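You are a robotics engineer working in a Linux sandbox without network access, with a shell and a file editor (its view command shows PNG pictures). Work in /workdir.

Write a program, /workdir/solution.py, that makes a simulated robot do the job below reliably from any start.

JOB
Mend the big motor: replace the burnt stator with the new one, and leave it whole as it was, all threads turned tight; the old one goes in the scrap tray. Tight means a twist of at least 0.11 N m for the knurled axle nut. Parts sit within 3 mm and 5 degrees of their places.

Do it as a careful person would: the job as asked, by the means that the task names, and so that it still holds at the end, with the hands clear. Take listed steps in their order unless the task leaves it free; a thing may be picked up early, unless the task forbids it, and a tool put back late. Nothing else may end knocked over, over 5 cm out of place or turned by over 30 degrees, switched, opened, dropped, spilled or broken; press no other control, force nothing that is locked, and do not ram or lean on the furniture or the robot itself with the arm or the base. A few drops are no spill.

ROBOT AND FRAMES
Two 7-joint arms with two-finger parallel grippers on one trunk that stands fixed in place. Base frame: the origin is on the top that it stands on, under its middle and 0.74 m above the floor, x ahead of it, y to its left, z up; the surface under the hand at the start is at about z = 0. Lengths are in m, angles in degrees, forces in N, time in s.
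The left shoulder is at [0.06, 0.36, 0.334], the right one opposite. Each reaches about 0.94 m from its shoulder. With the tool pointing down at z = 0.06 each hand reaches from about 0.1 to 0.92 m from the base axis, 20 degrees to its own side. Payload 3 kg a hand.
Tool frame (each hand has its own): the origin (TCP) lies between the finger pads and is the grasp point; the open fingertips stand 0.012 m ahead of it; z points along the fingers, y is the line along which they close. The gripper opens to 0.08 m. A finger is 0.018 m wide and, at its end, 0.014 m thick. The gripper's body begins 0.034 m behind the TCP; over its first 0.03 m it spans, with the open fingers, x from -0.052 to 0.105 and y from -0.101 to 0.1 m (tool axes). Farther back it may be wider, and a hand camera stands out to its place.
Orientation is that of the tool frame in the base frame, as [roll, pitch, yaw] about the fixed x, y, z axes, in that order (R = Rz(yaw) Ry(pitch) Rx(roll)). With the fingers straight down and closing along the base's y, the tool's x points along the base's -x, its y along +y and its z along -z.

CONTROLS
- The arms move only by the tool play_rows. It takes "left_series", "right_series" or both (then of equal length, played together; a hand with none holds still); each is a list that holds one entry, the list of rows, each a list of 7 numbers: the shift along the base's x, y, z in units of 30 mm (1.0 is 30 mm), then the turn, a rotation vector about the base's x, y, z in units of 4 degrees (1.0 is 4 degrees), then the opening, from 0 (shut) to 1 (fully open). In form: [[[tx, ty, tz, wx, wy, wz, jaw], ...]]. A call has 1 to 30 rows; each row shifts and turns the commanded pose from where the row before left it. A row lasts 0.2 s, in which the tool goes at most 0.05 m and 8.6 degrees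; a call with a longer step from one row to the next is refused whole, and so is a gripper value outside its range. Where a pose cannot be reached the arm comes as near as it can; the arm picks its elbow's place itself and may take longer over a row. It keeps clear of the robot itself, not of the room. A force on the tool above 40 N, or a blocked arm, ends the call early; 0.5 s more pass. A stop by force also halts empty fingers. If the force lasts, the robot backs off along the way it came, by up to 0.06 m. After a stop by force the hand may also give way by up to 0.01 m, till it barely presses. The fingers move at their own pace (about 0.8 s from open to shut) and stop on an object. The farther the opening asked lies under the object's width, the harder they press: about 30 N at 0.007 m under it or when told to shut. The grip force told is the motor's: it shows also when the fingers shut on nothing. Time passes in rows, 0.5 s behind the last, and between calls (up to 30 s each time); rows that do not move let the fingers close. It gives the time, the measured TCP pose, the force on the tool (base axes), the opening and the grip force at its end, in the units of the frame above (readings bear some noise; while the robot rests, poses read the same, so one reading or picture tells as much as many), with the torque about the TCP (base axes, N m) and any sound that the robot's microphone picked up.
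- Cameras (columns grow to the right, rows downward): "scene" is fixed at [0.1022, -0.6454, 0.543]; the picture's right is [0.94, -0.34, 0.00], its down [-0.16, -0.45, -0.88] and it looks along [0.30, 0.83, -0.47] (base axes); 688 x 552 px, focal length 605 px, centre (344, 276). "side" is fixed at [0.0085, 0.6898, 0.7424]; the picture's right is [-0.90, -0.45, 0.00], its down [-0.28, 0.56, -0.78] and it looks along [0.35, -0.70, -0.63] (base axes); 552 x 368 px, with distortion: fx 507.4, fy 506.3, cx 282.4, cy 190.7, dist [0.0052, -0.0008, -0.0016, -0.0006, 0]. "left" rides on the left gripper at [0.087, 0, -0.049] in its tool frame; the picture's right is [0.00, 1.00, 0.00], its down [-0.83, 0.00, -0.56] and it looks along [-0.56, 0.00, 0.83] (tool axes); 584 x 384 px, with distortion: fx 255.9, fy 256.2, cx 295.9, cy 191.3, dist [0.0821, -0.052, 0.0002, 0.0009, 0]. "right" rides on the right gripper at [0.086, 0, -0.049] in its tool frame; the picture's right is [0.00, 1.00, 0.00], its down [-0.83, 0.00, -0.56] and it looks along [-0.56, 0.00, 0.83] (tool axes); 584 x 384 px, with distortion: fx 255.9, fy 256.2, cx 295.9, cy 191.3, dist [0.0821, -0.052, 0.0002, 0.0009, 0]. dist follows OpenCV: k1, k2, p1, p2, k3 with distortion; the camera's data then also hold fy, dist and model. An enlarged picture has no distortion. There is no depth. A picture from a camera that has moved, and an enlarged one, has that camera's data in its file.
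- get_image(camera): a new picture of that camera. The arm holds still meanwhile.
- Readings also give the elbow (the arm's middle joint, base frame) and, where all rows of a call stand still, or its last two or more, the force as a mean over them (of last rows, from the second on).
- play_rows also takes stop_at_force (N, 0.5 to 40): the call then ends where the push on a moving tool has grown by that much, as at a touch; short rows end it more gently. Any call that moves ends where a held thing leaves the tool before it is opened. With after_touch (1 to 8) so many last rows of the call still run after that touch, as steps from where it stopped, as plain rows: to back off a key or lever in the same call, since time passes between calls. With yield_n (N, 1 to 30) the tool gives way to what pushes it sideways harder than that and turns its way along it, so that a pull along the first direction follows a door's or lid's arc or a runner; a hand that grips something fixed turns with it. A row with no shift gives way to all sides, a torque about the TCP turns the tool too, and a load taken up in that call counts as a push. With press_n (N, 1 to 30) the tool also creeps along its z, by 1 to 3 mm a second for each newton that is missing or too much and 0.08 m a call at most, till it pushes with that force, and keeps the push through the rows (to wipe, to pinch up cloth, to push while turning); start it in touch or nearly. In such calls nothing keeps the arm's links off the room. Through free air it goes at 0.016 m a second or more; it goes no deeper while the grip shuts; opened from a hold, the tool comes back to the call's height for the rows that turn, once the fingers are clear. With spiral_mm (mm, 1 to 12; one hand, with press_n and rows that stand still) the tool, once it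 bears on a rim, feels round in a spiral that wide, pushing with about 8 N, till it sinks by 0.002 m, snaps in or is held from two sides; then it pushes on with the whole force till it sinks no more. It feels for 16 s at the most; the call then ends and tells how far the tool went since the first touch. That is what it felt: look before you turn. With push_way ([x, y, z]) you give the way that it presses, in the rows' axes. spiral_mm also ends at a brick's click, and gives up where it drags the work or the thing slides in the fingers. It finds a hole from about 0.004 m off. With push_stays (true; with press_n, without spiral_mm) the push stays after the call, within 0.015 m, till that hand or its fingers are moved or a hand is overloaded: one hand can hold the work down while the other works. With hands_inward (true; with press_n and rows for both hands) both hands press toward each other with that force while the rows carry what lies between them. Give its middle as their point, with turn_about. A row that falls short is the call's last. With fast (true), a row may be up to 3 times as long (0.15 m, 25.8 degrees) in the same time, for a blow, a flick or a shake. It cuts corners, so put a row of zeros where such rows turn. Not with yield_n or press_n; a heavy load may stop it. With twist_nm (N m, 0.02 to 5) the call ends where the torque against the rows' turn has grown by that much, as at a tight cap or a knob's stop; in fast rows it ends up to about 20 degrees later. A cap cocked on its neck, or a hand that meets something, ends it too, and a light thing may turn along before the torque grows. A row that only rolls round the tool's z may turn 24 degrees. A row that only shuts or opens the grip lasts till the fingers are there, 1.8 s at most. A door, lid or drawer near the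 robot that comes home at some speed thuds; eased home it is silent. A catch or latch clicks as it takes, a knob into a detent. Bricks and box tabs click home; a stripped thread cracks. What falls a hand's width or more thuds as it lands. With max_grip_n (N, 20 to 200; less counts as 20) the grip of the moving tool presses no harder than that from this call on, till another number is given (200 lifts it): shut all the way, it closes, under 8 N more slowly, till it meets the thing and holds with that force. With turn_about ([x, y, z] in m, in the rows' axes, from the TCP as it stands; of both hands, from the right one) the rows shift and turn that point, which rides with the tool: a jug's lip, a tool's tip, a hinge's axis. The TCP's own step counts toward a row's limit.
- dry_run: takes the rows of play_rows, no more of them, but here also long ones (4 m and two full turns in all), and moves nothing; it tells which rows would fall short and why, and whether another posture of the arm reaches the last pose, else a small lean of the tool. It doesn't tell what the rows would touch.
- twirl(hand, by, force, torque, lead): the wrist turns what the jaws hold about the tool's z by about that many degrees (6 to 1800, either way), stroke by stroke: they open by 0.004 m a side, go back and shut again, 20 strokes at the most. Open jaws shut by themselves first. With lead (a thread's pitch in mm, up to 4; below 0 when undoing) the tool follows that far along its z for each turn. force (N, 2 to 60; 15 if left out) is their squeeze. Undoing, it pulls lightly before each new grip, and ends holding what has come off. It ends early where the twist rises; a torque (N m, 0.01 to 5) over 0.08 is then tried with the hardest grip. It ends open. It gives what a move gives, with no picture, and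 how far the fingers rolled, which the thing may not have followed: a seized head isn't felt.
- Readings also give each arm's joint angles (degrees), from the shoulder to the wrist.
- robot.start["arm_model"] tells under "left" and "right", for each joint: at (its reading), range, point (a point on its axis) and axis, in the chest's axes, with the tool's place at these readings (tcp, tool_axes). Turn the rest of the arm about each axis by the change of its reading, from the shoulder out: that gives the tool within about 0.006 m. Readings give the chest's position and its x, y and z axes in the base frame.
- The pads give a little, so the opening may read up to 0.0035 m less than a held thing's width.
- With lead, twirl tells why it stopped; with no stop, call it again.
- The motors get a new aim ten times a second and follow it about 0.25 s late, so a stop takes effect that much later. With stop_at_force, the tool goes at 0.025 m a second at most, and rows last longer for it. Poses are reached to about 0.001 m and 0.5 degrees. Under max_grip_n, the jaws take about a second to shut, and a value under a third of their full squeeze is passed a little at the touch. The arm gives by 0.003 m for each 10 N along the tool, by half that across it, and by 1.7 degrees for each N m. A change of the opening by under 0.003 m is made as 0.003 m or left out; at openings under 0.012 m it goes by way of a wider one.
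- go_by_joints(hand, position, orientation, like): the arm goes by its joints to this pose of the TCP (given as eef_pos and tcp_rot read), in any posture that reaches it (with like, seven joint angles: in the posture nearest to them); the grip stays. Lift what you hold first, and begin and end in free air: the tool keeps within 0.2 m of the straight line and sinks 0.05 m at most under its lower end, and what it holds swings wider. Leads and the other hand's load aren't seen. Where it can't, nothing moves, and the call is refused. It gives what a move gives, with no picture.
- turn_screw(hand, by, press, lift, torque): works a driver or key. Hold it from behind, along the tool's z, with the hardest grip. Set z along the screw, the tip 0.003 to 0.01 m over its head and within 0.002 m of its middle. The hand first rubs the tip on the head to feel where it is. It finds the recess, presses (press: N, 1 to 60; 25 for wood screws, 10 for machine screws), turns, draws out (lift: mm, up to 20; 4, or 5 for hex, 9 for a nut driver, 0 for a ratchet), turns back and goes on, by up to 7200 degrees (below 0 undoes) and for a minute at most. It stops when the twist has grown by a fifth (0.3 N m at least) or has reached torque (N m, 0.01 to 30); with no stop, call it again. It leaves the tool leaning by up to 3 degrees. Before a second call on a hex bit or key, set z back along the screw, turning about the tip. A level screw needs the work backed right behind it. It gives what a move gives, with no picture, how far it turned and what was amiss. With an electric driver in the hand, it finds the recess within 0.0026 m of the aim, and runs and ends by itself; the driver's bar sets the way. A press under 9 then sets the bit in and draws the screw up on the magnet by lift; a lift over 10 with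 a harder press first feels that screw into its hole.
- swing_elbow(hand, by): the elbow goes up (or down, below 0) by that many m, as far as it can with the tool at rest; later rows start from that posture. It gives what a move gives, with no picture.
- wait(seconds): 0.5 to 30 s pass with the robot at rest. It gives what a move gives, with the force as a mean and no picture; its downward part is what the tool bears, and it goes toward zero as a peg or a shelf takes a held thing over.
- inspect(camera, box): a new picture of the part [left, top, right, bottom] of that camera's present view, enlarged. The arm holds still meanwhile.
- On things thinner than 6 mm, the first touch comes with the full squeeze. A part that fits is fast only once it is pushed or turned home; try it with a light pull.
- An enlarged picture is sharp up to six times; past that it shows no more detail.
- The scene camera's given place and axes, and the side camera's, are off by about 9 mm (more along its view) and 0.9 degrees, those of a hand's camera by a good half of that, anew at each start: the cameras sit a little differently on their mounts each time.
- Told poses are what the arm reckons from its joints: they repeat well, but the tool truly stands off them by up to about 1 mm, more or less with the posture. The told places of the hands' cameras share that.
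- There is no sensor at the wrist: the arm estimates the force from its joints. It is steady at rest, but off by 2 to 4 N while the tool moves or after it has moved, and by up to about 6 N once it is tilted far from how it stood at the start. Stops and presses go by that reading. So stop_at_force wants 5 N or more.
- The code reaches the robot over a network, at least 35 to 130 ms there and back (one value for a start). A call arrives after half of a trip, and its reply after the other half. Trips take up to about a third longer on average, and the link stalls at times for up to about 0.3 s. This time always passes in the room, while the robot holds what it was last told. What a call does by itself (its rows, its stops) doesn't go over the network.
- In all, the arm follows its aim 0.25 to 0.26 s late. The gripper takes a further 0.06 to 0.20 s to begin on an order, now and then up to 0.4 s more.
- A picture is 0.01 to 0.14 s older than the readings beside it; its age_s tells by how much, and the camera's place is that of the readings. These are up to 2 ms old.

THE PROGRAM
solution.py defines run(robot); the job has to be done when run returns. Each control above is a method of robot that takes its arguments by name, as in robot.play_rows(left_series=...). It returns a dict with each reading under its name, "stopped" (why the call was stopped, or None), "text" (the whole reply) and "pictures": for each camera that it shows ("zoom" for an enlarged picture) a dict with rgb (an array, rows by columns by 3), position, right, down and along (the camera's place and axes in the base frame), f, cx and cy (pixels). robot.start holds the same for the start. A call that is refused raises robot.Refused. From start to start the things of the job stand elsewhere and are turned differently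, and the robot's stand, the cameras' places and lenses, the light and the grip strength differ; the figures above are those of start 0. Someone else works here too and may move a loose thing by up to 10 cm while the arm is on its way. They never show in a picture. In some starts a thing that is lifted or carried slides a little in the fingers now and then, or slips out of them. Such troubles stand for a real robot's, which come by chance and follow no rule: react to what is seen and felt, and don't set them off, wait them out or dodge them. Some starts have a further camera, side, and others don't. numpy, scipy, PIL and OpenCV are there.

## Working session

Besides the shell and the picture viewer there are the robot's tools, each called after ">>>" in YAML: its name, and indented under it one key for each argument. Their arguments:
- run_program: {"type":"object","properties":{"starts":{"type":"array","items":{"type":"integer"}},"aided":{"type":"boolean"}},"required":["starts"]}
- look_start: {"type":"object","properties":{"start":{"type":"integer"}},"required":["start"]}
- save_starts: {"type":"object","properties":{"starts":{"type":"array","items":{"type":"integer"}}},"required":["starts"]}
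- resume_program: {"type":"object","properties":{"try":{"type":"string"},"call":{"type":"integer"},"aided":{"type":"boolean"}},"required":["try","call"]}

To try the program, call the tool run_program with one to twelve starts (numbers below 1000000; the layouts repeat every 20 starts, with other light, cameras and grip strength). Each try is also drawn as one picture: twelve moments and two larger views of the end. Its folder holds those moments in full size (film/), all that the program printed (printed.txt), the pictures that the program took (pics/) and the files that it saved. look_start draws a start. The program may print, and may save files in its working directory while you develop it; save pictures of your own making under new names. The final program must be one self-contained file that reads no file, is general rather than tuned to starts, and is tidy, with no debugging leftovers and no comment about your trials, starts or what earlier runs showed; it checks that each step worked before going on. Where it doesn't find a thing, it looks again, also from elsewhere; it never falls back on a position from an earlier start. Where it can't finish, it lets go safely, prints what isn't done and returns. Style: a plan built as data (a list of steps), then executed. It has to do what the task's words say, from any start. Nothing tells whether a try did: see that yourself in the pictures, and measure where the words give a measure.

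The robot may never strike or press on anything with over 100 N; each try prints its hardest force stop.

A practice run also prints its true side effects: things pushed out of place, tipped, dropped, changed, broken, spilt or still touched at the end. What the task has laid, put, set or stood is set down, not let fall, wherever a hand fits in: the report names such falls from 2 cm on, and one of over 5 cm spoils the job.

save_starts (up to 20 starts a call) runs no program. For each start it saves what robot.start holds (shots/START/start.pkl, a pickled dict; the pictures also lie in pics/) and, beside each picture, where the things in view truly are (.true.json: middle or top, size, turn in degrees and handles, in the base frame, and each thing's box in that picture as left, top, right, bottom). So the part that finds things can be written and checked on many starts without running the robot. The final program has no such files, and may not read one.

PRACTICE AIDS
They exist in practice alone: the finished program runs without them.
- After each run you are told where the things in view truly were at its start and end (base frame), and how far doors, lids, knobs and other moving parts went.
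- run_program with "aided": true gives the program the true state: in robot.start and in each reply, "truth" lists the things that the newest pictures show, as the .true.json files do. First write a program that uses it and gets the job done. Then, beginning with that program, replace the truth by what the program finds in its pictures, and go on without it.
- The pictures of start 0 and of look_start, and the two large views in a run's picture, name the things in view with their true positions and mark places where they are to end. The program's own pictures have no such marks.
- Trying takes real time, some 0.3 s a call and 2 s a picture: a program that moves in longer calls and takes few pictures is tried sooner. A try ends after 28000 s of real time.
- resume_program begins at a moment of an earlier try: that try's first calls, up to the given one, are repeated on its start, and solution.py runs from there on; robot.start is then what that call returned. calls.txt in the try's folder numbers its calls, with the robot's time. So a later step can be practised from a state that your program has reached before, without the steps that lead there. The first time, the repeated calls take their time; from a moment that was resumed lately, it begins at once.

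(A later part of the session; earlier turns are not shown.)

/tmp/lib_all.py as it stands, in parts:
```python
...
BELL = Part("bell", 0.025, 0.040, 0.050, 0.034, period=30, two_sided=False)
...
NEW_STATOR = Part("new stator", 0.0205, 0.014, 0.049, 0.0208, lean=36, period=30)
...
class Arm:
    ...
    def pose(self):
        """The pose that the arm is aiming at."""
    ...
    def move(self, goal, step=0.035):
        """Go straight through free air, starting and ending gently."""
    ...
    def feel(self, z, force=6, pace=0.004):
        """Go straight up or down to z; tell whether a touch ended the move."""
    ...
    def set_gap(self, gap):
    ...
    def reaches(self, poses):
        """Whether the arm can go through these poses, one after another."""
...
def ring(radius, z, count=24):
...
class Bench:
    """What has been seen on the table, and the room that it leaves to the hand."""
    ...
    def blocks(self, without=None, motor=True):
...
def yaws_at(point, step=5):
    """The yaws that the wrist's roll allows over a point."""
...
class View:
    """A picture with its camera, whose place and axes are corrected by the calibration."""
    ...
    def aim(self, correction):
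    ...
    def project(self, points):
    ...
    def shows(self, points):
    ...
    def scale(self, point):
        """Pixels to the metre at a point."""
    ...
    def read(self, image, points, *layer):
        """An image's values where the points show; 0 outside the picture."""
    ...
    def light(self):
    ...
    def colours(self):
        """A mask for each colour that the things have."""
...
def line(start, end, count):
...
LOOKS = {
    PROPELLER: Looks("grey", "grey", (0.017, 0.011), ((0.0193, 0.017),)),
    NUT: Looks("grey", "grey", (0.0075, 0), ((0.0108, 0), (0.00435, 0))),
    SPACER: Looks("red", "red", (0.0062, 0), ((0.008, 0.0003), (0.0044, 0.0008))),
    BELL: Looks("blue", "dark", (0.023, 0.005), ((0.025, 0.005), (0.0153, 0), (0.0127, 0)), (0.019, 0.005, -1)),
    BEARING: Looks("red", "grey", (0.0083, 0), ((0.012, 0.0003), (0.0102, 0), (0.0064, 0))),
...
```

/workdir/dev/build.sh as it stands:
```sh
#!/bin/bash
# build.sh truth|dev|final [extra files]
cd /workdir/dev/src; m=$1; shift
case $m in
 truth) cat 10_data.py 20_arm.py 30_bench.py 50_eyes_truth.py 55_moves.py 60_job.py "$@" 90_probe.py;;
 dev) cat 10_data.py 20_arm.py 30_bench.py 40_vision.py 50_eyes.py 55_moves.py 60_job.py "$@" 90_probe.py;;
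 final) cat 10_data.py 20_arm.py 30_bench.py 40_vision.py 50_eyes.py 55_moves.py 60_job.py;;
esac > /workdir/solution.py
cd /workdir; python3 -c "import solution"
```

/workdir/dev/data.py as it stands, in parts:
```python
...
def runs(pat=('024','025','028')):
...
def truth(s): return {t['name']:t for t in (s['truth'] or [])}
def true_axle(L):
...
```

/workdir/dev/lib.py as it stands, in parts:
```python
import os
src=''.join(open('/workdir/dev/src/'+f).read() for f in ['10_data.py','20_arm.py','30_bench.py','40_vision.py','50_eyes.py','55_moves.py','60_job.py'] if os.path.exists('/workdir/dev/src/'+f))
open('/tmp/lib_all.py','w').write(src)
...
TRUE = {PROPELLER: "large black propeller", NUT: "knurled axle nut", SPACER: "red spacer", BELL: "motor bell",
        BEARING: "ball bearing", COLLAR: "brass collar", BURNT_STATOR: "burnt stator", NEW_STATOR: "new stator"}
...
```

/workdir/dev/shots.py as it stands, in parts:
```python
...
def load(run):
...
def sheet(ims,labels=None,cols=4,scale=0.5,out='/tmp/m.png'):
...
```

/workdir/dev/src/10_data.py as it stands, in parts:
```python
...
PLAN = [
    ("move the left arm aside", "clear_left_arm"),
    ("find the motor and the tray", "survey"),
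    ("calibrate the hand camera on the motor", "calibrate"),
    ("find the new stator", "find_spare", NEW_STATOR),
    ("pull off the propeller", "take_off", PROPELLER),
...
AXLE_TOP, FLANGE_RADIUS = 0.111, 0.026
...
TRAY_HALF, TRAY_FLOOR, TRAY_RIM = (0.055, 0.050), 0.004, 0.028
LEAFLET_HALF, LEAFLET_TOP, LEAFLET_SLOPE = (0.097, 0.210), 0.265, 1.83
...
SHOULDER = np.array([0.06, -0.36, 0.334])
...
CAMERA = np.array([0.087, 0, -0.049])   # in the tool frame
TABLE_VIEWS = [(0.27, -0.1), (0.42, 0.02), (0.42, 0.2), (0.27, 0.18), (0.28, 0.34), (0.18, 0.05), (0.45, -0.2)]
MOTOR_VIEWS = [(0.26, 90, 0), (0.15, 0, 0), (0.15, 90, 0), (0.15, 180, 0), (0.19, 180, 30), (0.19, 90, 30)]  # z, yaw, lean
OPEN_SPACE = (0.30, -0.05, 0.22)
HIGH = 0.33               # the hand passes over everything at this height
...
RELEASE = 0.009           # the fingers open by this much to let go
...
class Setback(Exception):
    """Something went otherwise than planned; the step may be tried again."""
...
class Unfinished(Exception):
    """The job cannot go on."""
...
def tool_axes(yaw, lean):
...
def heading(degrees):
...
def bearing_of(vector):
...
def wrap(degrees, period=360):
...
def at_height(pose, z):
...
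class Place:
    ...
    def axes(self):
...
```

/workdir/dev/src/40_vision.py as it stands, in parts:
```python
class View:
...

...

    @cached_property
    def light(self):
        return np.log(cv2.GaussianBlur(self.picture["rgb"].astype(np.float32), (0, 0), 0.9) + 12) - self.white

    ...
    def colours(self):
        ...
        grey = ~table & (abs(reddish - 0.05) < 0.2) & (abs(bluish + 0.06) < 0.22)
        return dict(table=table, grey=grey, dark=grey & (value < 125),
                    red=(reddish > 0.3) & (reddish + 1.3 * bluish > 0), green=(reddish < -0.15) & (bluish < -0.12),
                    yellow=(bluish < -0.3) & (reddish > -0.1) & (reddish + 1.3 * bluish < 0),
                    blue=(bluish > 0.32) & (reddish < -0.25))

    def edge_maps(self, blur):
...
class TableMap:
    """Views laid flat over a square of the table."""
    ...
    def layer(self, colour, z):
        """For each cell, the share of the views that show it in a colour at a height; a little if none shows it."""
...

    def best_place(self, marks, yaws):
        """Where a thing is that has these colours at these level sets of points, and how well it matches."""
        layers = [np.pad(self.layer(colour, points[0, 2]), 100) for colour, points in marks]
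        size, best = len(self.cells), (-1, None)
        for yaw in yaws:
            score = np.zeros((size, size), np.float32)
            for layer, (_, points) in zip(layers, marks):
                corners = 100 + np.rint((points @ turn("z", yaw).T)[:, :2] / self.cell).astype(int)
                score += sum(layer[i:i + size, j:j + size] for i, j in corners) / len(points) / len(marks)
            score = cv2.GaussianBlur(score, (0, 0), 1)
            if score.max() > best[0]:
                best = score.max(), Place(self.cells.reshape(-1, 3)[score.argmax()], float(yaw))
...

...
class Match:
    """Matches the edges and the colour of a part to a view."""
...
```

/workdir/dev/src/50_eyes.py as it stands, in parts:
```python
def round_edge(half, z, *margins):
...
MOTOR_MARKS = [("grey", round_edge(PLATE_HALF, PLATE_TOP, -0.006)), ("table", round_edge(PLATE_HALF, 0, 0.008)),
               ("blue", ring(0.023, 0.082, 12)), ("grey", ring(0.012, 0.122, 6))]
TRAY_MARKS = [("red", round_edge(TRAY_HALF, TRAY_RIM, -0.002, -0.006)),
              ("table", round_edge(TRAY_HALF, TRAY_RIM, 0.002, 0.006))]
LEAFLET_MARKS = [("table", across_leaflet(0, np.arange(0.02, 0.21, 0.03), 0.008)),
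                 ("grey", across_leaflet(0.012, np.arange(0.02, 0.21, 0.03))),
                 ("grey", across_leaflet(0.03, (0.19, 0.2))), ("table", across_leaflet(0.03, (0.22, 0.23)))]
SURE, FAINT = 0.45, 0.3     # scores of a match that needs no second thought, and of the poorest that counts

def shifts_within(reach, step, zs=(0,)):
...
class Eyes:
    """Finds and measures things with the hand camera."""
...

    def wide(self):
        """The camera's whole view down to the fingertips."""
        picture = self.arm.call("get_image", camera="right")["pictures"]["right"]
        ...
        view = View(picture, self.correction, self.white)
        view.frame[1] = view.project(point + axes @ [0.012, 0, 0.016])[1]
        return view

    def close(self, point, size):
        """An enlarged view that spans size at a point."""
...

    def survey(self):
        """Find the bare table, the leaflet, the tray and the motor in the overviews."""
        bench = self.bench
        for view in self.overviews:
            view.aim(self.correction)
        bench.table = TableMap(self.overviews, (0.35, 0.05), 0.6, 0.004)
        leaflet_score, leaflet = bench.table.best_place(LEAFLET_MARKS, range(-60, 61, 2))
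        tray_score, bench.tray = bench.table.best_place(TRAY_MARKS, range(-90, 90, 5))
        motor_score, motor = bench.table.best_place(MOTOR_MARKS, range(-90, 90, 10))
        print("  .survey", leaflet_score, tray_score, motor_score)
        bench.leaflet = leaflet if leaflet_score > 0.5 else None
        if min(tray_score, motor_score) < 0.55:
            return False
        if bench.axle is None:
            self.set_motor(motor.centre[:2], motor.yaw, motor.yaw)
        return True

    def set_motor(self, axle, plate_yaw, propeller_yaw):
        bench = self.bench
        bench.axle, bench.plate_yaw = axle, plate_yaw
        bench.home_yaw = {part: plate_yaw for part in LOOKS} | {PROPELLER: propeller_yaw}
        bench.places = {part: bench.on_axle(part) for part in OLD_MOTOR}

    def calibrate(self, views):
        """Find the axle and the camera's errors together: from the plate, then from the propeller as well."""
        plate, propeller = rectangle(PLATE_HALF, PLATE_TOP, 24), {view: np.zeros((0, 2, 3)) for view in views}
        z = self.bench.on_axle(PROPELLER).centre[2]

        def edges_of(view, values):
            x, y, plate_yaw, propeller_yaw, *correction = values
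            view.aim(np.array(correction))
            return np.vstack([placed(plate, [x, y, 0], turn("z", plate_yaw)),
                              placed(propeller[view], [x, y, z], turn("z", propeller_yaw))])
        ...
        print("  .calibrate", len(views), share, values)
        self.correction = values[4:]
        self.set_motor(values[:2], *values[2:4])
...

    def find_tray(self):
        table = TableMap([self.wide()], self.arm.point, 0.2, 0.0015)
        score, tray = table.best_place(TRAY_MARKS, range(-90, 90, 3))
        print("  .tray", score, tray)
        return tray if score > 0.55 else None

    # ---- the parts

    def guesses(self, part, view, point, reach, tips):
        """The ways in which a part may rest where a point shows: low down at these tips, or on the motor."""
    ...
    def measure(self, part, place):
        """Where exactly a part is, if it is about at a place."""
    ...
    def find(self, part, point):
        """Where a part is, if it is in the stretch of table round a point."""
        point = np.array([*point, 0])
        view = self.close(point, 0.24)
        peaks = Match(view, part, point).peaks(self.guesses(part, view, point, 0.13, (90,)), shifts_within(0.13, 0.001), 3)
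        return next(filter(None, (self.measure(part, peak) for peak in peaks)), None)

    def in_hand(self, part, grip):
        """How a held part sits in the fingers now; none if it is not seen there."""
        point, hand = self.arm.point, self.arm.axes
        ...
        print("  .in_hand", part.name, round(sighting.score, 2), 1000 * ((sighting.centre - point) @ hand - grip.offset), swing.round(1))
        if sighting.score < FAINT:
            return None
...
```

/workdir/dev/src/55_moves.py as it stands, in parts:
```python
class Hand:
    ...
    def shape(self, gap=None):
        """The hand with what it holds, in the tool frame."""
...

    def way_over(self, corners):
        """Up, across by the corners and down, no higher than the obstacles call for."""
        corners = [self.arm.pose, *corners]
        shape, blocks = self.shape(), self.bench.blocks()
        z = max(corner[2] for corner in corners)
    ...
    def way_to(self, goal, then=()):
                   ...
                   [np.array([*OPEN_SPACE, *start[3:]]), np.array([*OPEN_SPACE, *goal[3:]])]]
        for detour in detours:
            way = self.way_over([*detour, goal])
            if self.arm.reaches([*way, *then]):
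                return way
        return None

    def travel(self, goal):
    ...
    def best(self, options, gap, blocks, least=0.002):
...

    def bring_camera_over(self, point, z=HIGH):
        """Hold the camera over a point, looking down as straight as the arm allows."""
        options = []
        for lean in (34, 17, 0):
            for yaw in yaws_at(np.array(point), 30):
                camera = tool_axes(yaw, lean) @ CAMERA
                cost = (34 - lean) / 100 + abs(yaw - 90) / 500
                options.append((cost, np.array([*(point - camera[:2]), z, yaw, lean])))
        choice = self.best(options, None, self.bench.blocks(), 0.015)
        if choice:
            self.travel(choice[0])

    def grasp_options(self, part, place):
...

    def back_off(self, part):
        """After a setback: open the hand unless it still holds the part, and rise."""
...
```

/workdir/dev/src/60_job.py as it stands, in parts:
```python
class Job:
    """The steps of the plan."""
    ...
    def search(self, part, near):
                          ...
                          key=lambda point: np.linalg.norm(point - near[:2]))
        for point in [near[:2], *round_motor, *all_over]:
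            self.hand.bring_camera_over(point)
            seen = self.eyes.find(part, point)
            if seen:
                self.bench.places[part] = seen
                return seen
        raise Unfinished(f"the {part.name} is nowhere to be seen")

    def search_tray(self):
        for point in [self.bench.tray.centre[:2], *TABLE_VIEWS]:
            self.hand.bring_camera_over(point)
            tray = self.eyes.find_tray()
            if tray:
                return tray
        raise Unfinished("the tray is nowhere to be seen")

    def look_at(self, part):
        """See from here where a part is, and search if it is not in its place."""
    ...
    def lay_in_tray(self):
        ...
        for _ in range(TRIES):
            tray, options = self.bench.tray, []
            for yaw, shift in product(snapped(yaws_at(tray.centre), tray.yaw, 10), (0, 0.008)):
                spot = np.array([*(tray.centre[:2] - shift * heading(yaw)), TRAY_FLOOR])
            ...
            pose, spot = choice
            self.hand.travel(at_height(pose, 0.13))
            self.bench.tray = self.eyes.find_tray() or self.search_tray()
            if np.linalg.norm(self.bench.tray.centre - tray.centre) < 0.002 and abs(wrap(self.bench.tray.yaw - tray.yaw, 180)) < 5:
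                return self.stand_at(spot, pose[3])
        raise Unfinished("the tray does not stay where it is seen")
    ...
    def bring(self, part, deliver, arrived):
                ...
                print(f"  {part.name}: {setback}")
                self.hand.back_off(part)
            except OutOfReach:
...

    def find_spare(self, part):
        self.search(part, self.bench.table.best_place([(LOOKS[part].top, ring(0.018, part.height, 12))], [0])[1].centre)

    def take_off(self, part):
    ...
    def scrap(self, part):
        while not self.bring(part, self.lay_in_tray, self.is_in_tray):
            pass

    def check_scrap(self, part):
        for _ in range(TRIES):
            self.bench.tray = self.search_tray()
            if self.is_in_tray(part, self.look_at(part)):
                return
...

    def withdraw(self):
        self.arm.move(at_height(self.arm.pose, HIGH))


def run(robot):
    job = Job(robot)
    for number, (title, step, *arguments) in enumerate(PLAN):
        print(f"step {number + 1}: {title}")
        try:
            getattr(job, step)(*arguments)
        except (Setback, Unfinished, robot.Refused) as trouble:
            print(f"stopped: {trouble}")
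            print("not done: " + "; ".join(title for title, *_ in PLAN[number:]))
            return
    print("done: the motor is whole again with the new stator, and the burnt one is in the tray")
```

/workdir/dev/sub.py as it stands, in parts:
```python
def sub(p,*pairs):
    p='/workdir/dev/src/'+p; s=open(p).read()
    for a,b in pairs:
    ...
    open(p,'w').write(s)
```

View /tmp/m.png

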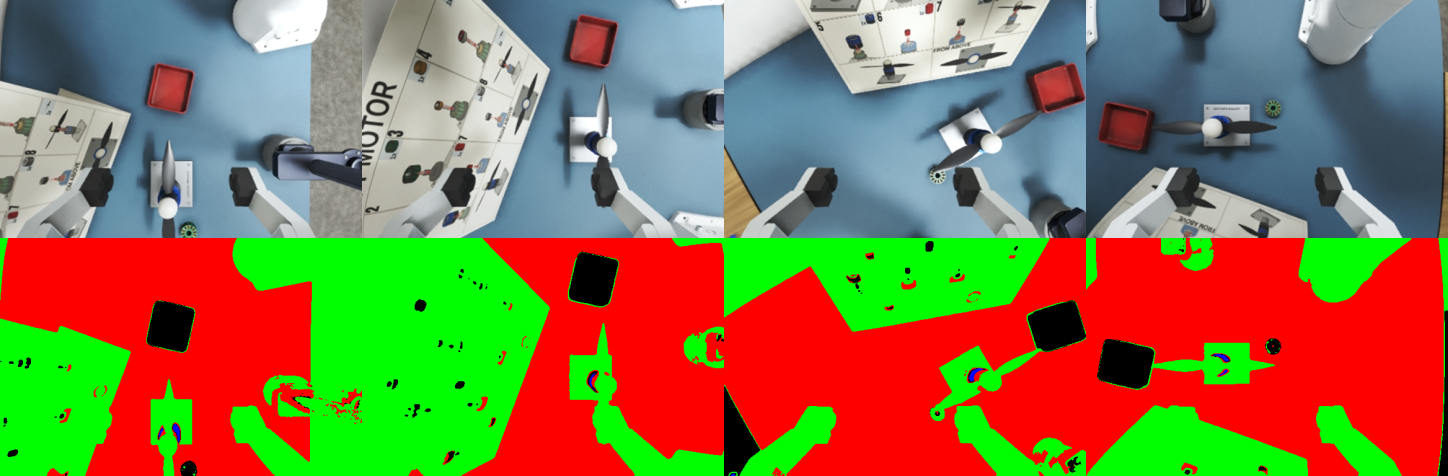

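```bash
cd /workdir/dev; grep -n -B1 -A3 "MISSED" ../runs/029_start54/log.txt | head -12; cat > t_g.py <<'E'
from lib import *
def white_of(L):
    pic=L[0]['pic']; light=View(pic,np.zeros(6)).light[pic["rgb"].max(axis=-1) < 240]
    b=light[light.min(axis=1) >= np.percentile(light.min(axis=1), 97)]; return np.median(b-b[:,1:2],axis=0)
ims=[];lab=[]
def add(r,sel,p):
    L=load(r); w=white_of(L)
    for s in [s for s in L if sel(s)][:2]:
        v=View(s['pic'],np.zeros(6),w); t=truth(s).get(TRUE[p]); 
        ims.append(v.picture['rgb']); ims.append(np.dstack([v.colours['table'],v.colours['grey'],v.colours[LOOKS[p].top]]).astype(np.uint8)*255); lab.extend([f"{r} {s['n']}",''])
add('029_start54',lambda s:s['loc'].get('part')=='bell' and 'measure' in s['path'],BELL)
add('029_start57',lambda s:'find' in s['path'] and truth(s).get('new stator'),NEW_STATOR)
sheet(ims,lab,4,.6); print(ims[0].shape)
E
python3 t_g.py
```

```text
45-  .place 164 bell None ([0.084, 0.153, 0.02], -20.0, 0)
46:  MISSED 164 bell 0
47-  looking for the bell
48-  .measure bell [np.float64(0.65)]
49-  .place 170 bell (array([0.084, 0.151, 0.02 ]), 8, 0, False) ([0.084, 0.153, 0.02], -20.0, 0)
(385, 584, 3)
```

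View /tmp/m.png

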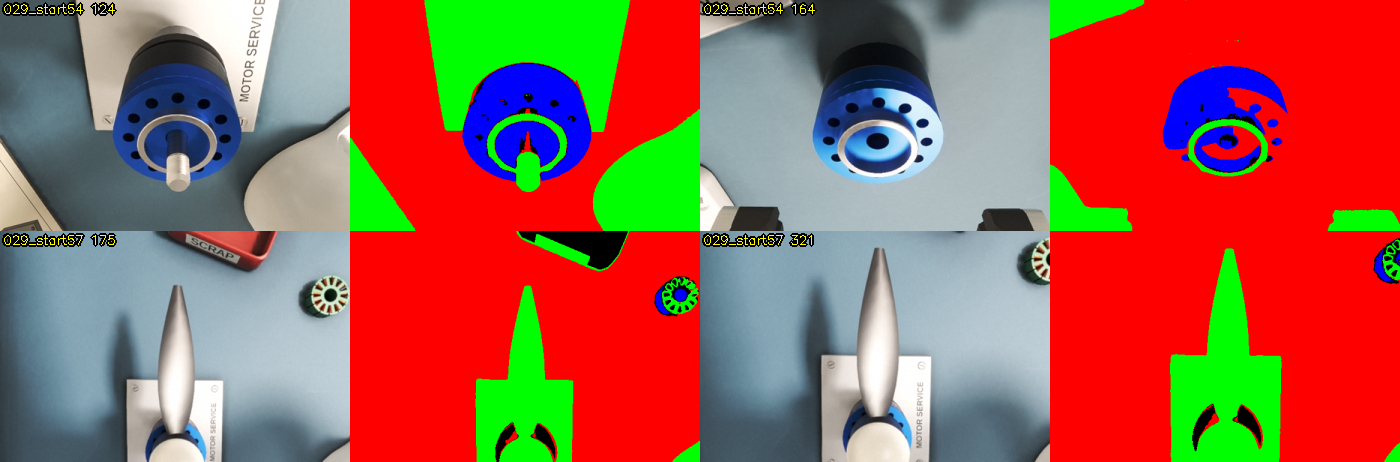

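```bash
cd /workdir/dev; cat >> lib.py <<'E'
def white_of(L):
    pic=L[0]['pic']; light=View(pic,np.zeros(6)).light[pic["rgb"].max(axis=-1) < 240]
    b=light[light.min(axis=1) >= np.percentile(light.min(axis=1), 97)]; return np.median(b-b[:,1:2],axis=0)
def logged_cal(r):
    import re
    for l in open(f'/workdir/runs/{r}/log.txt'):
        if '.calibrate' in l and '[' in l: return np.array(l.split('[')[1].split(']')[0].split(),float)[4:]
E
cat > t_col.py <<'E'
from lib import *
import pickle
TC=pickle.load(open('truecal.pkl','rb'))
for r in runs(('029',)): TC[r]=logged_cal(r)
R={}
for r in TC:
    if TC[r] is None: continue
    L=load(r); w=white_of(L)
    for s in L:
        if not({'measure','in_hand','find'}&set(s['path'])): continue
        v=View(s['pic'],TC[r],w); T=truth(s)
        for p in TRUE:
            t=T.get(TRUE[p])
            if not t or t['tilt']>2: continue
            if p.name!=s['loc'].get('part') and t['foot_top_z'][0]>.002: continue
            c=np.array([*t['centre'][:2],t['foot_top_z'][1]]); rad,dep=LOOKS[p].tinted; pts=c+ring(rad,-dep,12)
            if not v.shows(pts).all() or v.project(pts)[:,1].max()>330 or v.scale(c)<1000: continue
            if p.name!=s['loc'].get('part') and (np.linalg.norm(c-v.position)<.0 or 'find' not in s['path']): continue
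            l=np.median([v.read(v.light[...,k],pts) for k in range(3)] ,axis=1) if 0 else np.array([v.read(v.light[...,k],pts) for k in range(3)])
            R.setdefault(p.name,[]).append([np.median(l[0]-l[1]),np.median(l[2]-l[1]),np.median(np.exp(l.max(0))-12)])
        m=v.colours['table']
        if m.mean()>.4:
            l=v.light[m][::50]; R.setdefault('table',[]).append([np.median(l[:,0]-l[:,1]),np.median(l[:,2]-l[:,1]),np.median(np.exp(l.max(1))-12)])
pickle.dump(R,open('/tmp/col.pkl','wb'))
W=np.full((640,1300,3),255,np.uint8)
C=dict(zip([p.name for p in TRUE]+['table'],[(150,150,150),(255,0,255),(255,0,0),(0,0,255),(255,130,0),(200,180,0),(0,0,0),(0,170,0),(0,220,220)]))
for x in np.arange(-1.5,1.6,.25): cv2.line(W,(int(650+400*x),0),(int(650+400*x),640),(0,0,0) if abs(x)<.01 else (220,220,220)); cv2.line(W,(0,int(280-400*x)),(1300,int(280-400*x)),(0,0,0) if abs(x)<.01 else (220,220,220))
for k,a in R.items():
    a=np.array(a); print(k,len(a),'value',np.percentile(a[:,2],[0,5,50,95,100]).round())
    for x,y,_ in a: cv2.circle(W,(int(650+400*x),int(280-400*y)),2,C[k],-1)
cv2.imwrite('/tmp/m.png',W[...,::-1])
E
python3 t_col.py
```

```text
propeller 68 value [ 89. 143. 180. 215. 247.]
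table 824 value [ 41.  61. 138. 193. 220.]
knurled nut 127 value [ 62.  79. 143. 251. 278.]
red spacer 108 value [ 47.  87. 141. 246. 249.]
bell 84 value [101. 112. 156. 222. 243.]
bearing 104 value [ 44.  60. 134. 226. 243.]
brass collar 111 value [ 52.  82. 129. 194. 219.]
burnt stator 54 value [26. 33. 63. 79. 87.]
new stator 99 value [ 48.  65. 180. 220. 238.]
```

View /tmp/m.png

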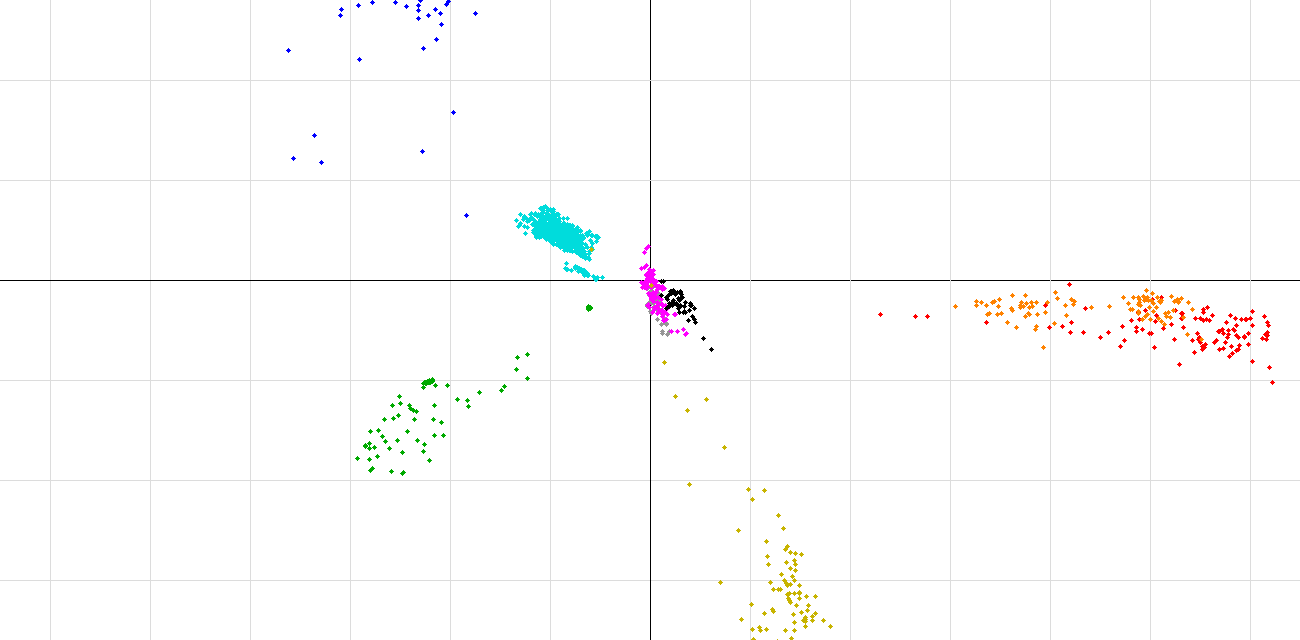

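```bash
cd /workdir/dev; cat > /tmp/e.py <<'E'
import sys; sys.path.insert(0,'/workdir/dev')
from sub import sub
sub('10_data.py',
('''TABLE_VIEWS = [(0.27, -0.1), (0.42, 0.02), (0.42, 0.2), (0.27, 0.18), (0.28, 0.34), (0.18, 0.05), (0.45, -0.2)]
''','''SIGHT = np.array([-0.309, 0, 0.951])    # its line of sight through the middle of what the fingers leave free
FAR, MIDWAY, NEAR = 0.42, 0.28, 0.16    # distances to look from
TABLE_VIEWS = [(0.27, -0.15), (0.42, 0.0), (0.36, 0.2), (0.24, 0.14), (0.26, 0.32), (0.18, 0.0), (0.45, -0.2)]
WORK_RADIUS = 0.45        # the job's things lie this near to the motor
'''))
sub('40_vision.py',
('''        return dict(table=table, grey=grey, dark=grey & (value < 125),
                    red=(reddish > 0.3) & (reddish + 1.3 * bluish > 0), green=(reddish < -0.15) & (bluish < -0.12),
                    yellow=(bluish < -0.3) & (reddish > -0.1) & (reddish + 1.3 * bluish < 0),
                    blue=(bluish > 0.32) & (reddish < -0.25))
''','''        warm, blue = (reddish > 0.3) & (reddish + 1.3 * bluish > 0), (bluish - reddish > 0.55) & (value > 60)
        return dict(table=table, grey=grey, dark=grey & (value < 150), red=warm, not_red=~warm,
                    green=(reddish < -0.1) & (bluish < -0.04), yellow=~warm & (bluish < -0.17) & (reddish > -0.1),
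                    blue=blue, near_blue=ndimage.maximum_filter(blue, 25))
'''),
('''    def best_place(self, marks, yaws):
        """Where a thing is that has these colours at these level sets of points, and how well it matches."""
''','''    def best_place(self, marks, yaws, allowed=True):
        """Where a thing is that has these colours at these level sets of points, and how well it matches."""
'''),
('''            score = np.zeros((size, size), np.float32)
''','''            shares = []
'''),
('''                score += sum(layer[i:i + size, j:j + size] for i, j in corners) / len(points) / len(marks)
            score = cv2.GaussianBlur(score, (0, 0), 1)
''','''                shares.append(sum(layer[i:i + size, j:j + size] for i, j in corners) / len(points))
            score = cv2.GaussianBlur(np.mean(shares, axis=0) + np.min(shares, axis=0), (0, 0), 1) / 2 * allowed
'''),
('''    @cached_property
    def bare(self):''','''    def distance_from(self, point):
        return np.linalg.norm(self.cells[..., :2] - point, axis=-1)

    @cached_property
    def bare(self):'''))
sub('50_eyes.py',
('''               ("blue", ring(0.023, 0.082, 12)), ("grey", ring(0.012, 0.122, 6))]''','''               ("near_blue", ring(0.012, 0.08, 6))]'''),
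('''("table", round_edge(TRAY_HALF, TRAY_RIM, 0.002, 0.006))]''','''("not_red", round_edge(TRAY_HALF, TRAY_RIM, 0.002, 0.006))]'''),
('SURE, FAINT = 0.45, 0.3 ','SURE, FAINT = 0.45, 0.37'),
('''    def wide(self):
        """The camera's whole view down to the fingertips."""''','''    def wide(self, in_the_way):
        """The camera's whole view, down to the first of these points of the tool frame."""'''),
('''        view.frame[1] = view.project(point + axes @ [0.012, 0, 0.016])[1]
''','''        view.frame[1] = view.project(point + in_the_way[in_the_way[:, 2] > 0] @ axes.T)[:, 1].min() - 10
'''),
('''        bench.table = TableMap(self.overviews, (0.35, 0.05), 0.6, 0.004)
        leaflet_score, leaflet = bench.table.best_place(LEAFLET_MARKS, range(-60, 61, 2))
        tray_score, bench.tray = bench.table.best_place(TRAY_MARKS, range(-90, 90, 5))
        motor_score, motor = bench.table.best_place(MOTOR_MARKS, range(-90, 90, 10))
        print("  .survey", leaflet_score, tray_score, motor_score)
''','''        bench.table = table = TableMap(self.overviews, (0.35, 0.05), 0.6, 0.004)
        before_robot = table.cells[..., 0] > 0.1
        motor_score, motor = table.best_place(MOTOR_MARKS, range(-90, 90, 10), before_robot)
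        at_hand = table.distance_from(motor.centre[:2]) < WORK_RADIUS
        tray_score, bench.tray = table.best_place(TRAY_MARKS, range(-90, 90, 5), at_hand)
        off_the_wall = table.cells[..., 0] < table.far_edge - LEAFLET_HALF[0]
        leaflet_score, leaflet = table.best_place(LEAFLET_MARKS, range(-60, 61, 2), at_hand & before_robot & off_the_wall)
        print("  .survey", leaflet_score, tray_score, motor_score, leaflet, bench.tray, motor, table.far_edge)
'''),
('''    def find_tray(self):
        table = TableMap([self.wide()], self.arm.point, 0.2, 0.0015)
        score, tray = table.best_place(TRAY_MARKS, range(-90, 90, 3))
        print("  .tray", score, tray)
        return tray if score > 0.55 else None
''','''    def find_tray(self, point, in_the_way):
        table = TableMap([self.wide(in_the_way)], point, 0.2, 0.0015)
        score, tray = table.best_place(TRAY_MARKS, range(-90, 90, 3))
        print("  .tray", score, tray)
        return tray if score > 0.65 else None

    def sees_tray(self, in_the_way):
        """Whether what shows of the tray's rim is where it should be."""
        view, tray = self.wide(in_the_way), self.bench.tray
        marks = [(view.colours[colour], tray.centre + points @ tray.axes.T) for colour, points in TRAY_MARKS]
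        print("  .rim", [(view.read(mask, points).sum(), view.shows(points).sum()) for mask, points in marks])
        return all(view.read(mask, points).sum() >= 0.5 * view.shows(points).sum() for mask, points in marks)
'''),
('''        point = np.array([*point, 0])
        view = self.close(point, 0.24)
        peaks = Match(view, part, point).peaks(self.guesses(part, view, point, 0.13, (90,)), shifts_within(0.13, 0.001), 3)
        return next(filter(None, (self.measure(part, peak) for peak in peaks)), None)
''','''        point = np.array([*point, 0])
        view = self.close(point, 0.24)
        for peak in Match(view, part, point).peaks(self.guesses(part, view, point, 0.13, (90,)), shifts_within(0.13, 0.001), 4):
            others = [place for place in self.bench.places.values() if not place.mounted]
            if all(np.linalg.norm(peak.centre - other.centre) > 0.008 for other in others):
                yield peak
'''),
('''"""Where a part is, if it is in the stretch of table round a point."""''','''"""The likeliest places of a part in the stretch of table round a point."""'''),
('if sighting.score < FAINT:','if sighting.score < FAINT - 0.05:'))
sub('55_moves.py',
('''    def way_over(self, corners):
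        """Up, across by the corners and down, no higher than the obstacles call for."""
        corners = [self.arm.pose, *corners]
''','''    def way_over(self, *corners):
        """Up, across by the corners and down, no higher than the obstacles call for."""
'''),
('''        for detour in detours:
            way = self.way_over([*detour, goal])
            if self.arm.reaches([*way, *then]):
                return way
        return None
''','''        inward = np.array([*(0.12 * heading(bearing_of(SHOULDER - start[:3]))), 0, 0, 0])
        for draw_back, detour in product((False, True), detours):
            way = self.way_over(start, start + inward)[:-1] if draw_back else [start]
            way += self.way_over(way[-1], *detour, goal)
            if self.arm.reaches([*way, *then]):
                return way
            if np.linalg.norm((start - SHOULDER_POSE)[:2]) < 0.55 and detour is detours[-1]:
                break
        return None
'''.replace('(start - SHOULDER_POSE)[:2]','start[:2] - SHOULDER[:2]')),
('''    def bring_camera_over(self, point, z=HIGH):
        """Hold the camera over a point, looking down as straight as the arm allows."""
        options = []
        for lean in (34, 17, 0):
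            for yaw in yaws_at(np.array(point), 30):
                camera = tool_axes(yaw, lean) @ CAMERA
                cost = (34 - lean) / 100 + abs(yaw - 90) / 500
                options.append((cost, np.array([*(point - camera[:2]), z, yaw, lean])))
        choice = self.best(options, None, self.bench.blocks(), 0.015)
        if choice:
            self.travel(choice[0])
''','''    def aim_camera(self, point, distance):
        """Look down on a point as straight as the arm allows; tell whether it got there."""
        point, options = np.array([*point, 0])[:3], []
        for lean, yaw, more in product((18, 34, 0), yaws_at(point, 30), (0, 0.04, 0.08)):
            cost = abs(lean - 18) / 150 + abs(yaw - 90) / 500 + 3 * more
            options.append((cost, np.array([*(point - tool_axes(yaw, lean) @ (CAMERA + (distance + more) * SIGHT)), yaw, lean])))
        choice = self.best(options, None, self.bench.blocks(), 0.012)
        if choice:
            self.travel(choice[0])
        return bool(choice)
'''))
sub('60_job.py',
('''        for point in [near[:2], *round_motor, *all_over]:
            self.hand.bring_camera_over(point)
            seen = self.eyes.find(part, point)
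            if seen:
                self.bench.places[part] = seen
                return seen
''','''        for point in [near[:2], *round_motor, *all_over]:
            if not self.hand.aim_camera(point, FAR):
                continue
            for rough in list(filter(None, (self.eyes.measure(part, peak) for peak in self.eyes.find(part, point)))):
                self.hand.aim_camera(rough.centre, NEAR + part.height)
                seen = self.eyes.measure(part, rough)
                if seen:
                    self.bench.places[part] = seen
                    return seen
'''),
('''        for point in [self.bench.tray.centre[:2], *TABLE_VIEWS]:
            self.hand.bring_camera_over(point)
            tray = self.eyes.find_tray()
            if tray:
                return tray
        raise''','''        for point in [self.bench.tray.centre, *TABLE_VIEWS]:
            rough = self.hand.aim_camera(point, FAR) and self.eyes.find_tray(point, self.hand.shape())
            if rough:
                self.hand.aim_camera(rough.centre, MIDWAY)
                self.bench.tray = self.eyes.find_tray(rough.centre, self.hand.shape()) or rough
                return self.bench.tray
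        raise'''),
('''            tray, options = self.bench.tray, []
''','''            tray, options = self.search_tray(), []
'''),
('''            self.hand.travel(at_height(pose, 0.13))
            self.bench.tray = self.eyes.find_tray() or self.search_tray()
            if np.linalg.norm(self.bench.tray.centre - tray.centre) < 0.002 and abs(wrap(self.bench.tray.yaw - tray.yaw, 180)) < 5:
''','''            self.hand.travel(at_height(pose, pose[2] + 0.05))
            if self.eyes.sees_tray(self.hand.shape()):
'''),
('''            self.hand.bring_camera_over(point)
            self.eyes.overviews.append(self.eyes.wide())
''','''            self.hand.aim_camera(point, FAR)
            self.eyes.overviews.append(self.eyes.wide(self.hand.shape()))
'''),
('''        self.search(part, self.bench.table.best_place([(LOOKS[part].top, ring(0.018, part.height, 12))], [0])[1].centre)
''','''        table, marks = self.bench.table, [(LOOKS[part].top, ring(0.018, part.height, 12)), ("table", ring(0.035, 0, 12))]
        self.search(part, table.best_place(marks, [0], table.distance_from(self.bench.axle) < WORK_RADIUS)[1].centre)
'''),
('''            self.bench.tray = self.search_tray()
            if self.is_in''','''            self.search_tray()
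            if self.is_in'''))
E
python3 /tmp/e.py; cat > t_survey.py <<'E'
from lib import *
import io,contextlib,sys
for r in runs(sys.argv[1].split(',')):
    L=load(r); T={}
    for s in L[:8][::-1]: T.update(truth(s))
    b=Bench(); e=Eyes(None,b); w=white_of(L)
    e.overviews=[View(s['pic'],np.zeros(6),w) for s in L if 'survey' in s['path'] and 'wide' in s['path']]
    for v in e.overviews: v.frame[1]=272
    with contextlib.redirect_stdout(io.StringIO()) as o: ok=e.survey()
    q=np.array(o.getvalue().split()[1:4],float).round(2); ax=true_axle(L); lf=T['motor leaflet']; mm=lambda a: np.rint(1000*a).astype(int)
    if ax is None or not ok: print(r,q,ok); continue
    lq=b.leaflet and (mm(b.leaflet.centre[:2]-np.array(lf['centre'][:2])+.097*heading(lf['yaw']+90)),round(wrap(b.leaflet.yaw-lf['yaw']-90,180)))
    print(r[2:],q,'motor',mm(b.axle-ax),b.plate_yaw,'tray',mm(b.tray.centre[:2]-T['lift scrap']['top'][:2]),'leaf',lq,round(b.table.far_edge-ax[0],2))
E
python3 t_survey.py 024,028,029
```

```text
4_start0 [0.64 0.69 0.77] motor [-5 -7] 0.0 tray [ 3 -5] leaf (array([-92, -92]), 44) 0.47
4_start1 [0.65 0.67 0.74] motor [-1  5] -80.0 tray [  1 -10] leaf (array([ 5, -1]), 1) 0.47
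4_start11 [0.63 0.74 0.71] motor [-15  11] -60.0 tray [0 2] leaf (array([-241,  -57]), 34) 0.45
4_start14 [0.76 0.72 0.73] motor [7 3] 80.0 tray [ 5 -3] leaf (array([ 0, -4]), 0) 0.48
4_start17 [0.61 0.74 0.82] motor [11  5] 0.0 tray [12  1] leaf (array([-104,  -76]), 46) 0.45
4_start2 [0.62 0.67 0.82] motor [ 3 -5] 0.0 tray [-2 -2] leaf (array([-5, -2]), 3) 0.46
4_start3 [0.63 0.73 0.73] motor [-15  11] -60.0 tray [ 0 -9] leaf (array([-289,   -4]), 26) 0.46
4_start4 [0.62 0.71 0.74] motor [-5  5] 10.0 tray [ -8 -10] leaf (array([-292,  -38]), 39) 0.47
4_start5 [0.64 0.76 0.78] motor [-5 -3] 0.0 tray [ 4 -1] leaf (array([-219,   73]), 39) 0.46
4_start6 [0.92 0.76 0.59] motor [155  37] 0.0 tray [9 4] leaf (array([10,  0]), -1) 0.45
4_start8 [0.65 0.69 0.78] motor [-7 -5] 0.0 tray [-2  1] leaf (array([ -47, -128]), 67) 0.47
4_start9 [0.67 0.7  0.7 ] motor [-23  15] -60.0 tray [-4 -3] leaf (array([ -76, -105]), 49) 0.45
8_start21 [0.65 0.77 0.72] motor [-1  5] 20.0 tray [9 6] leaf (array([ 9, 11]), -3) 0.46
8_start22 [0.66 0.63 0.75] motor [-5 -1] 0.0 tray [-14  -2] leaf (array([-5,  2]), 1) 0.45
8_start24 [0.61 0.74 0.81] motor [3 5] 0.0 tray [8 6] leaf (array([-328,  -58]), 59) 0.45
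8_start27 [0.67 0.72 0.89] motor [-1  1] 0.0 tray [-1 -4] leaf (array([ -92, -128]), 68) 0.47
8_start28 [0.64 0.72 0.73] motor [-11  -9] 10.0 tray [-2 -7] leaf (array([ -55, -125]), 65) 0.45
8_start29 [0.67 0.67 0.7 ] motor [-11  15] -10.0 tray [-4 17] leaf (array([-80, -89]), 45) 0.44
8_start30 [0.63 0.7  0.73] motor [-15   7] 80.0 tray [-9 18] leaf (array([-270,   14]), 11) 0.44
8_start34 [0.92 0.72 0.69] motor [-13 -13] -50.0 tray [-3 -3] leaf (array([-8,  4]), 0) 0.45
8_start35 [0.67 0.7  0.81] motor [-1 -5] 0.0 tray [6 1] leaf (array([  4, -12]), 6) 0.47
8_start37 [0.62 0.78 0.76] motor [-5 -3] -10.0 tray [4 1] leaf (array([-100,  -48]), 36) 0.45
9_start41 [0.9  0.71 0.76] motor [-1  5] -10.0 tray [ 1 -2] leaf (array([1, 3]), -1) 0.45
9_start42 [0.65 0.76 0.76] motor [-5  3] -10.0 tray [-2  2] leaf (array([ -5, -10]), 5) 0.45
9_start46 [0.91 0.74 0.74] motor [11  1] -80.0 tray [1 0] leaf (array([2, 0]), -1) 0.46
9_start47 [0.88 0.69 0.67] motor [11  9] -10.0 tray [11  4] leaf (array([8, 4]), 0) 0.46
9_start54 [0.75 0.67 0.69] motor [15 19] 70.0 tray [-3  5] leaf (array([4, 4]), 2) 0.45
9_start57 [0.91 0.7  0.81] motor [ 3 -7] 0.0 tray [8 5] leaf (array([0, 8]), 0) 0.47
```

```bash
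cd /workdir/dev; cat > /tmp/e.py <<'E'
import sys,re; sys.path.insert(0,'/workdir/dev')
from sub import sub
def between(f,a,b,new):
    p='/workdir/dev/src/'+f; s=open(p).read(); i=s.index(a); j=s.index(b,i) if b else len(s); open(p,'w').write(s[:i]+new+s[j:])
sub('10_data.py',
('''    ("find the motor and the tray", "survey"),
    ("calibrate the hand camera on the motor", "calibrate"),
''','''    ("look over the table", "survey"),
    ("measure the motor and calibrate the hand camera on it", "calibrate"),
    ("find the scrap tray", "find_tray"),
'''),
('TABLE_VIEWS = [(0.27, -0.15), (0.42, 0.0), (0.36, 0.2), (0.24, 0.14), (0.26, 0.32), (0.18, 0.0), (0.45, -0.2)]',
 'TABLE_VIEWS = [(0.42, -0.15), (0.24, -0.1), (0.36, 0.05), (0.38, 0.22), (0.25, 0.33), (0.22, 0.14)]'))
between('50_eyes.py','    def survey(self):','    def set_motor','''    def survey(self):
        """Find the bare table, the leaflet and the tray in the overviews; give about where the motor is."""
        bench = self.bench
        for view in self.overviews:
            view.aim(self.correction)
        bench.table = table = TableMap(self.overviews, (0.35, 0.05), 0.6, 0.004)
        before_robot = table.cells[..., 0] > 0.1
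        motor = table.best_place(MOTOR_MARKS, range(-90, 90, 10), before_robot)[1].centre
        at_hand = table.distance_from(motor[:2] if bench.axle is None else bench.axle) < WORK_RADIUS
        bench.tray = table.best_place(TRAY_MARKS, range(-90, 90, 5), at_hand)[1]
        off_the_wall = table.cells[..., 0] < table.far_edge - LEAFLET_HALF[0]
        score, leaflet = table.best_place(LEAFLET_MARKS, range(-60, 61, 2), at_hand & before_robot & off_the_wall)
        bench.leaflet = leaflet if score > 0.5 else None
        print("  .survey", score, leaflet, bench.tray, motor, table.far_edge)
        return motor

    def locate(self, marks, point, in_the_way):
        """Where the thing with these marks is, if it is in view round a point."""
        score, place = TableMap([self.wide(in_the_way)], point, 0.2, 0.0015).best_place(marks, range(-90, 90, 3))
        print("  .locate", score, place)
        return place if score > 0.65 else None

    def sees_tray(self, in_the_way):
        """Whether what shows of the tray's rim is where it should be."""
        view, tray = self.wide(in_the_way), self.bench.tray
        marks = [(view.colours[colour], tray.centre + points @ tray.axes.T) for colour, points in TRAY_MARKS]
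        print("  .rim", [(view.read(mask, points).sum(), view.shows(points).sum()) for mask, points in marks])
        return all(view.read(mask, points).sum() >= 0.5 * view.shows(points).sum() for mask, points in marks)

    # ---- the motor

''')
between('50_eyes.py','        self.correction = values[4:]','    # ---- the parts','''        if share > 0.3:
            self.correction = values[4:]
            self.set_motor(values[:2], *values[2:4])
            self.survey()
        return share > 0.3

''')
between('60_job.py','    def search_tray(self):','    def look_at(','''    def look_for(self, name, marks, near):
        """Find a large thing by its marks from afar, and look at it again from nearer by."""
        for point in [near, *TABLE_VIEWS]:
            rough = self.hand.aim_camera(point, FAR) and self.eyes.locate(marks, point, self.hand.shape())
            if rough:
                self.hand.aim_camera(rough.centre, MIDWAY)
                return self.eyes.locate(marks, rough.centre, self.hand.shape()) or rough
        raise Unfinished(f"the {name} is nowhere to be seen")

''')
between('60_job.py','    def survey(self):','    def find_spare(','''    def survey(self):
        for point in TABLE_VIEWS:
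            self.hand.aim_camera(point, FAR)
            self.eyes.overviews.append(self.eyes.wide(self.hand.shape()))
        motor = self.eyes.survey()
        self.eyes.set_motor(motor[:2], 0, 0)

    def calibrate(self):
        motor, views = self.look_for("motor", MOTOR_MARKS, self.bench.axle), []
        self.eyes.set_motor(motor.centre[:2], motor.yaw, motor.yaw)
        for z, yaw, lean in MOTOR_VIEWS:
            options = [(abs(swing) / 100 + 5 * rise, np.array([*self.bench.axle, z + rise, yaw + swing, lean]))
                       for swing in range(-45, 46, 15) for rise in (0, 0.02, 0.05)]
            choice = self.hand.best(options, None, self.bench.blocks(), 0.008)
            if choice:
                self.hand.travel(choice[0])
                views.append(self.eyes.close(np.array([*self.bench.axle, 0.06]), 0.19))
        if len(views) < 3 or not self.eyes.calibrate(views):
            raise Setback("the motor could not be measured")

    def find_tray(self):
        self.bench.tray = self.look_for("tray", TRAY_MARKS, self.bench.tray.centre)

''')
sub('60_job.py',
('''            tray, options = self.search_tray(), []
''','''            self.find_tray()
            tray, options = self.bench.tray, []
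'''),
('''            self.search_tray()
''','''            self.find_tray()
'''),
('''        while not self.bring(part, self.lay_in_tray, self.is_in_tray):
            pass
''','''        if not self.bring(part, self.lay_in_tray, self.is_in_tray):
            raise Setback("it had to be fetched out from under the motor")
'''))
between('60_job.py','    def withdraw(self):',None,'''    def withdraw(self):
        self.arm.move(at_height(self.arm.pose, max(self.arm.pose[2], OPEN_SPACE[2])))

    # ---- carrying out the plan

    def attempt(self, step, *arguments):
        """Carry out a step, again if it meets a setback."""
        for _ in range(3):
            try:
                return getattr(self, step)(*arguments)
            except Setback as setback:
                print(f"  {setback}")
                self.hand.back_off()
        raise Unfinished("it failed three times")

    def give_up(self, troubles):
        """Stand down what the hand holds, and take the hand clear."""
        for step in ["park"] * bool(self.hand.held) + ["withdraw"]:
            try:
                self.attempt(step)
            except troubles as trouble:
                print(f"could not {step}: {trouble}")


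def run(robot):
    job, troubles = Job(robot), (Setback, Unfinished, robot.Refused)
    for number, (title, *step) in enumerate(PLAN):
        print(f"step {number + 1}: {title}")
        try:
            job.attempt(*step)
        except troubles as trouble:
            print(f"stopped: {trouble}")
            job.give_up(troubles)
            print("not done: " + "; ".join(title for title, *_ in PLAN[number:]))
            return
    print("done: the motor is whole again with the new stator, and the burnt one is in the tray")
''')
sub('60_job.py',('self.hand.back_off(part)','self.hand.back_off()'))
between('55_moves.py','    def back_off(',None,'''    def back_off(self):
        """After a setback: loosen the fingers unless they still carry a part, and rise."""
        if not self.arm.held_gap:
            self.held = None
            self.arm.set_gap(self.arm.gap + RELEASE)
        self.arm.feel(max(self.arm.point[2], AXLE_TOP + 0.05), force=15)
''')
open('/workdir/dev/sub.py','a').write('''def between(f,a,b,new):
    p='/workdir/dev/src/'+f; s=open(p).read(); i=s.index(a); j=s.index(b,i) if b else len(s); open(p,'w').write(s[:i]+new+s[j:])
''')
E
python3 /tmp/e.py; ./build.sh dev
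```

```text
(no output)
```

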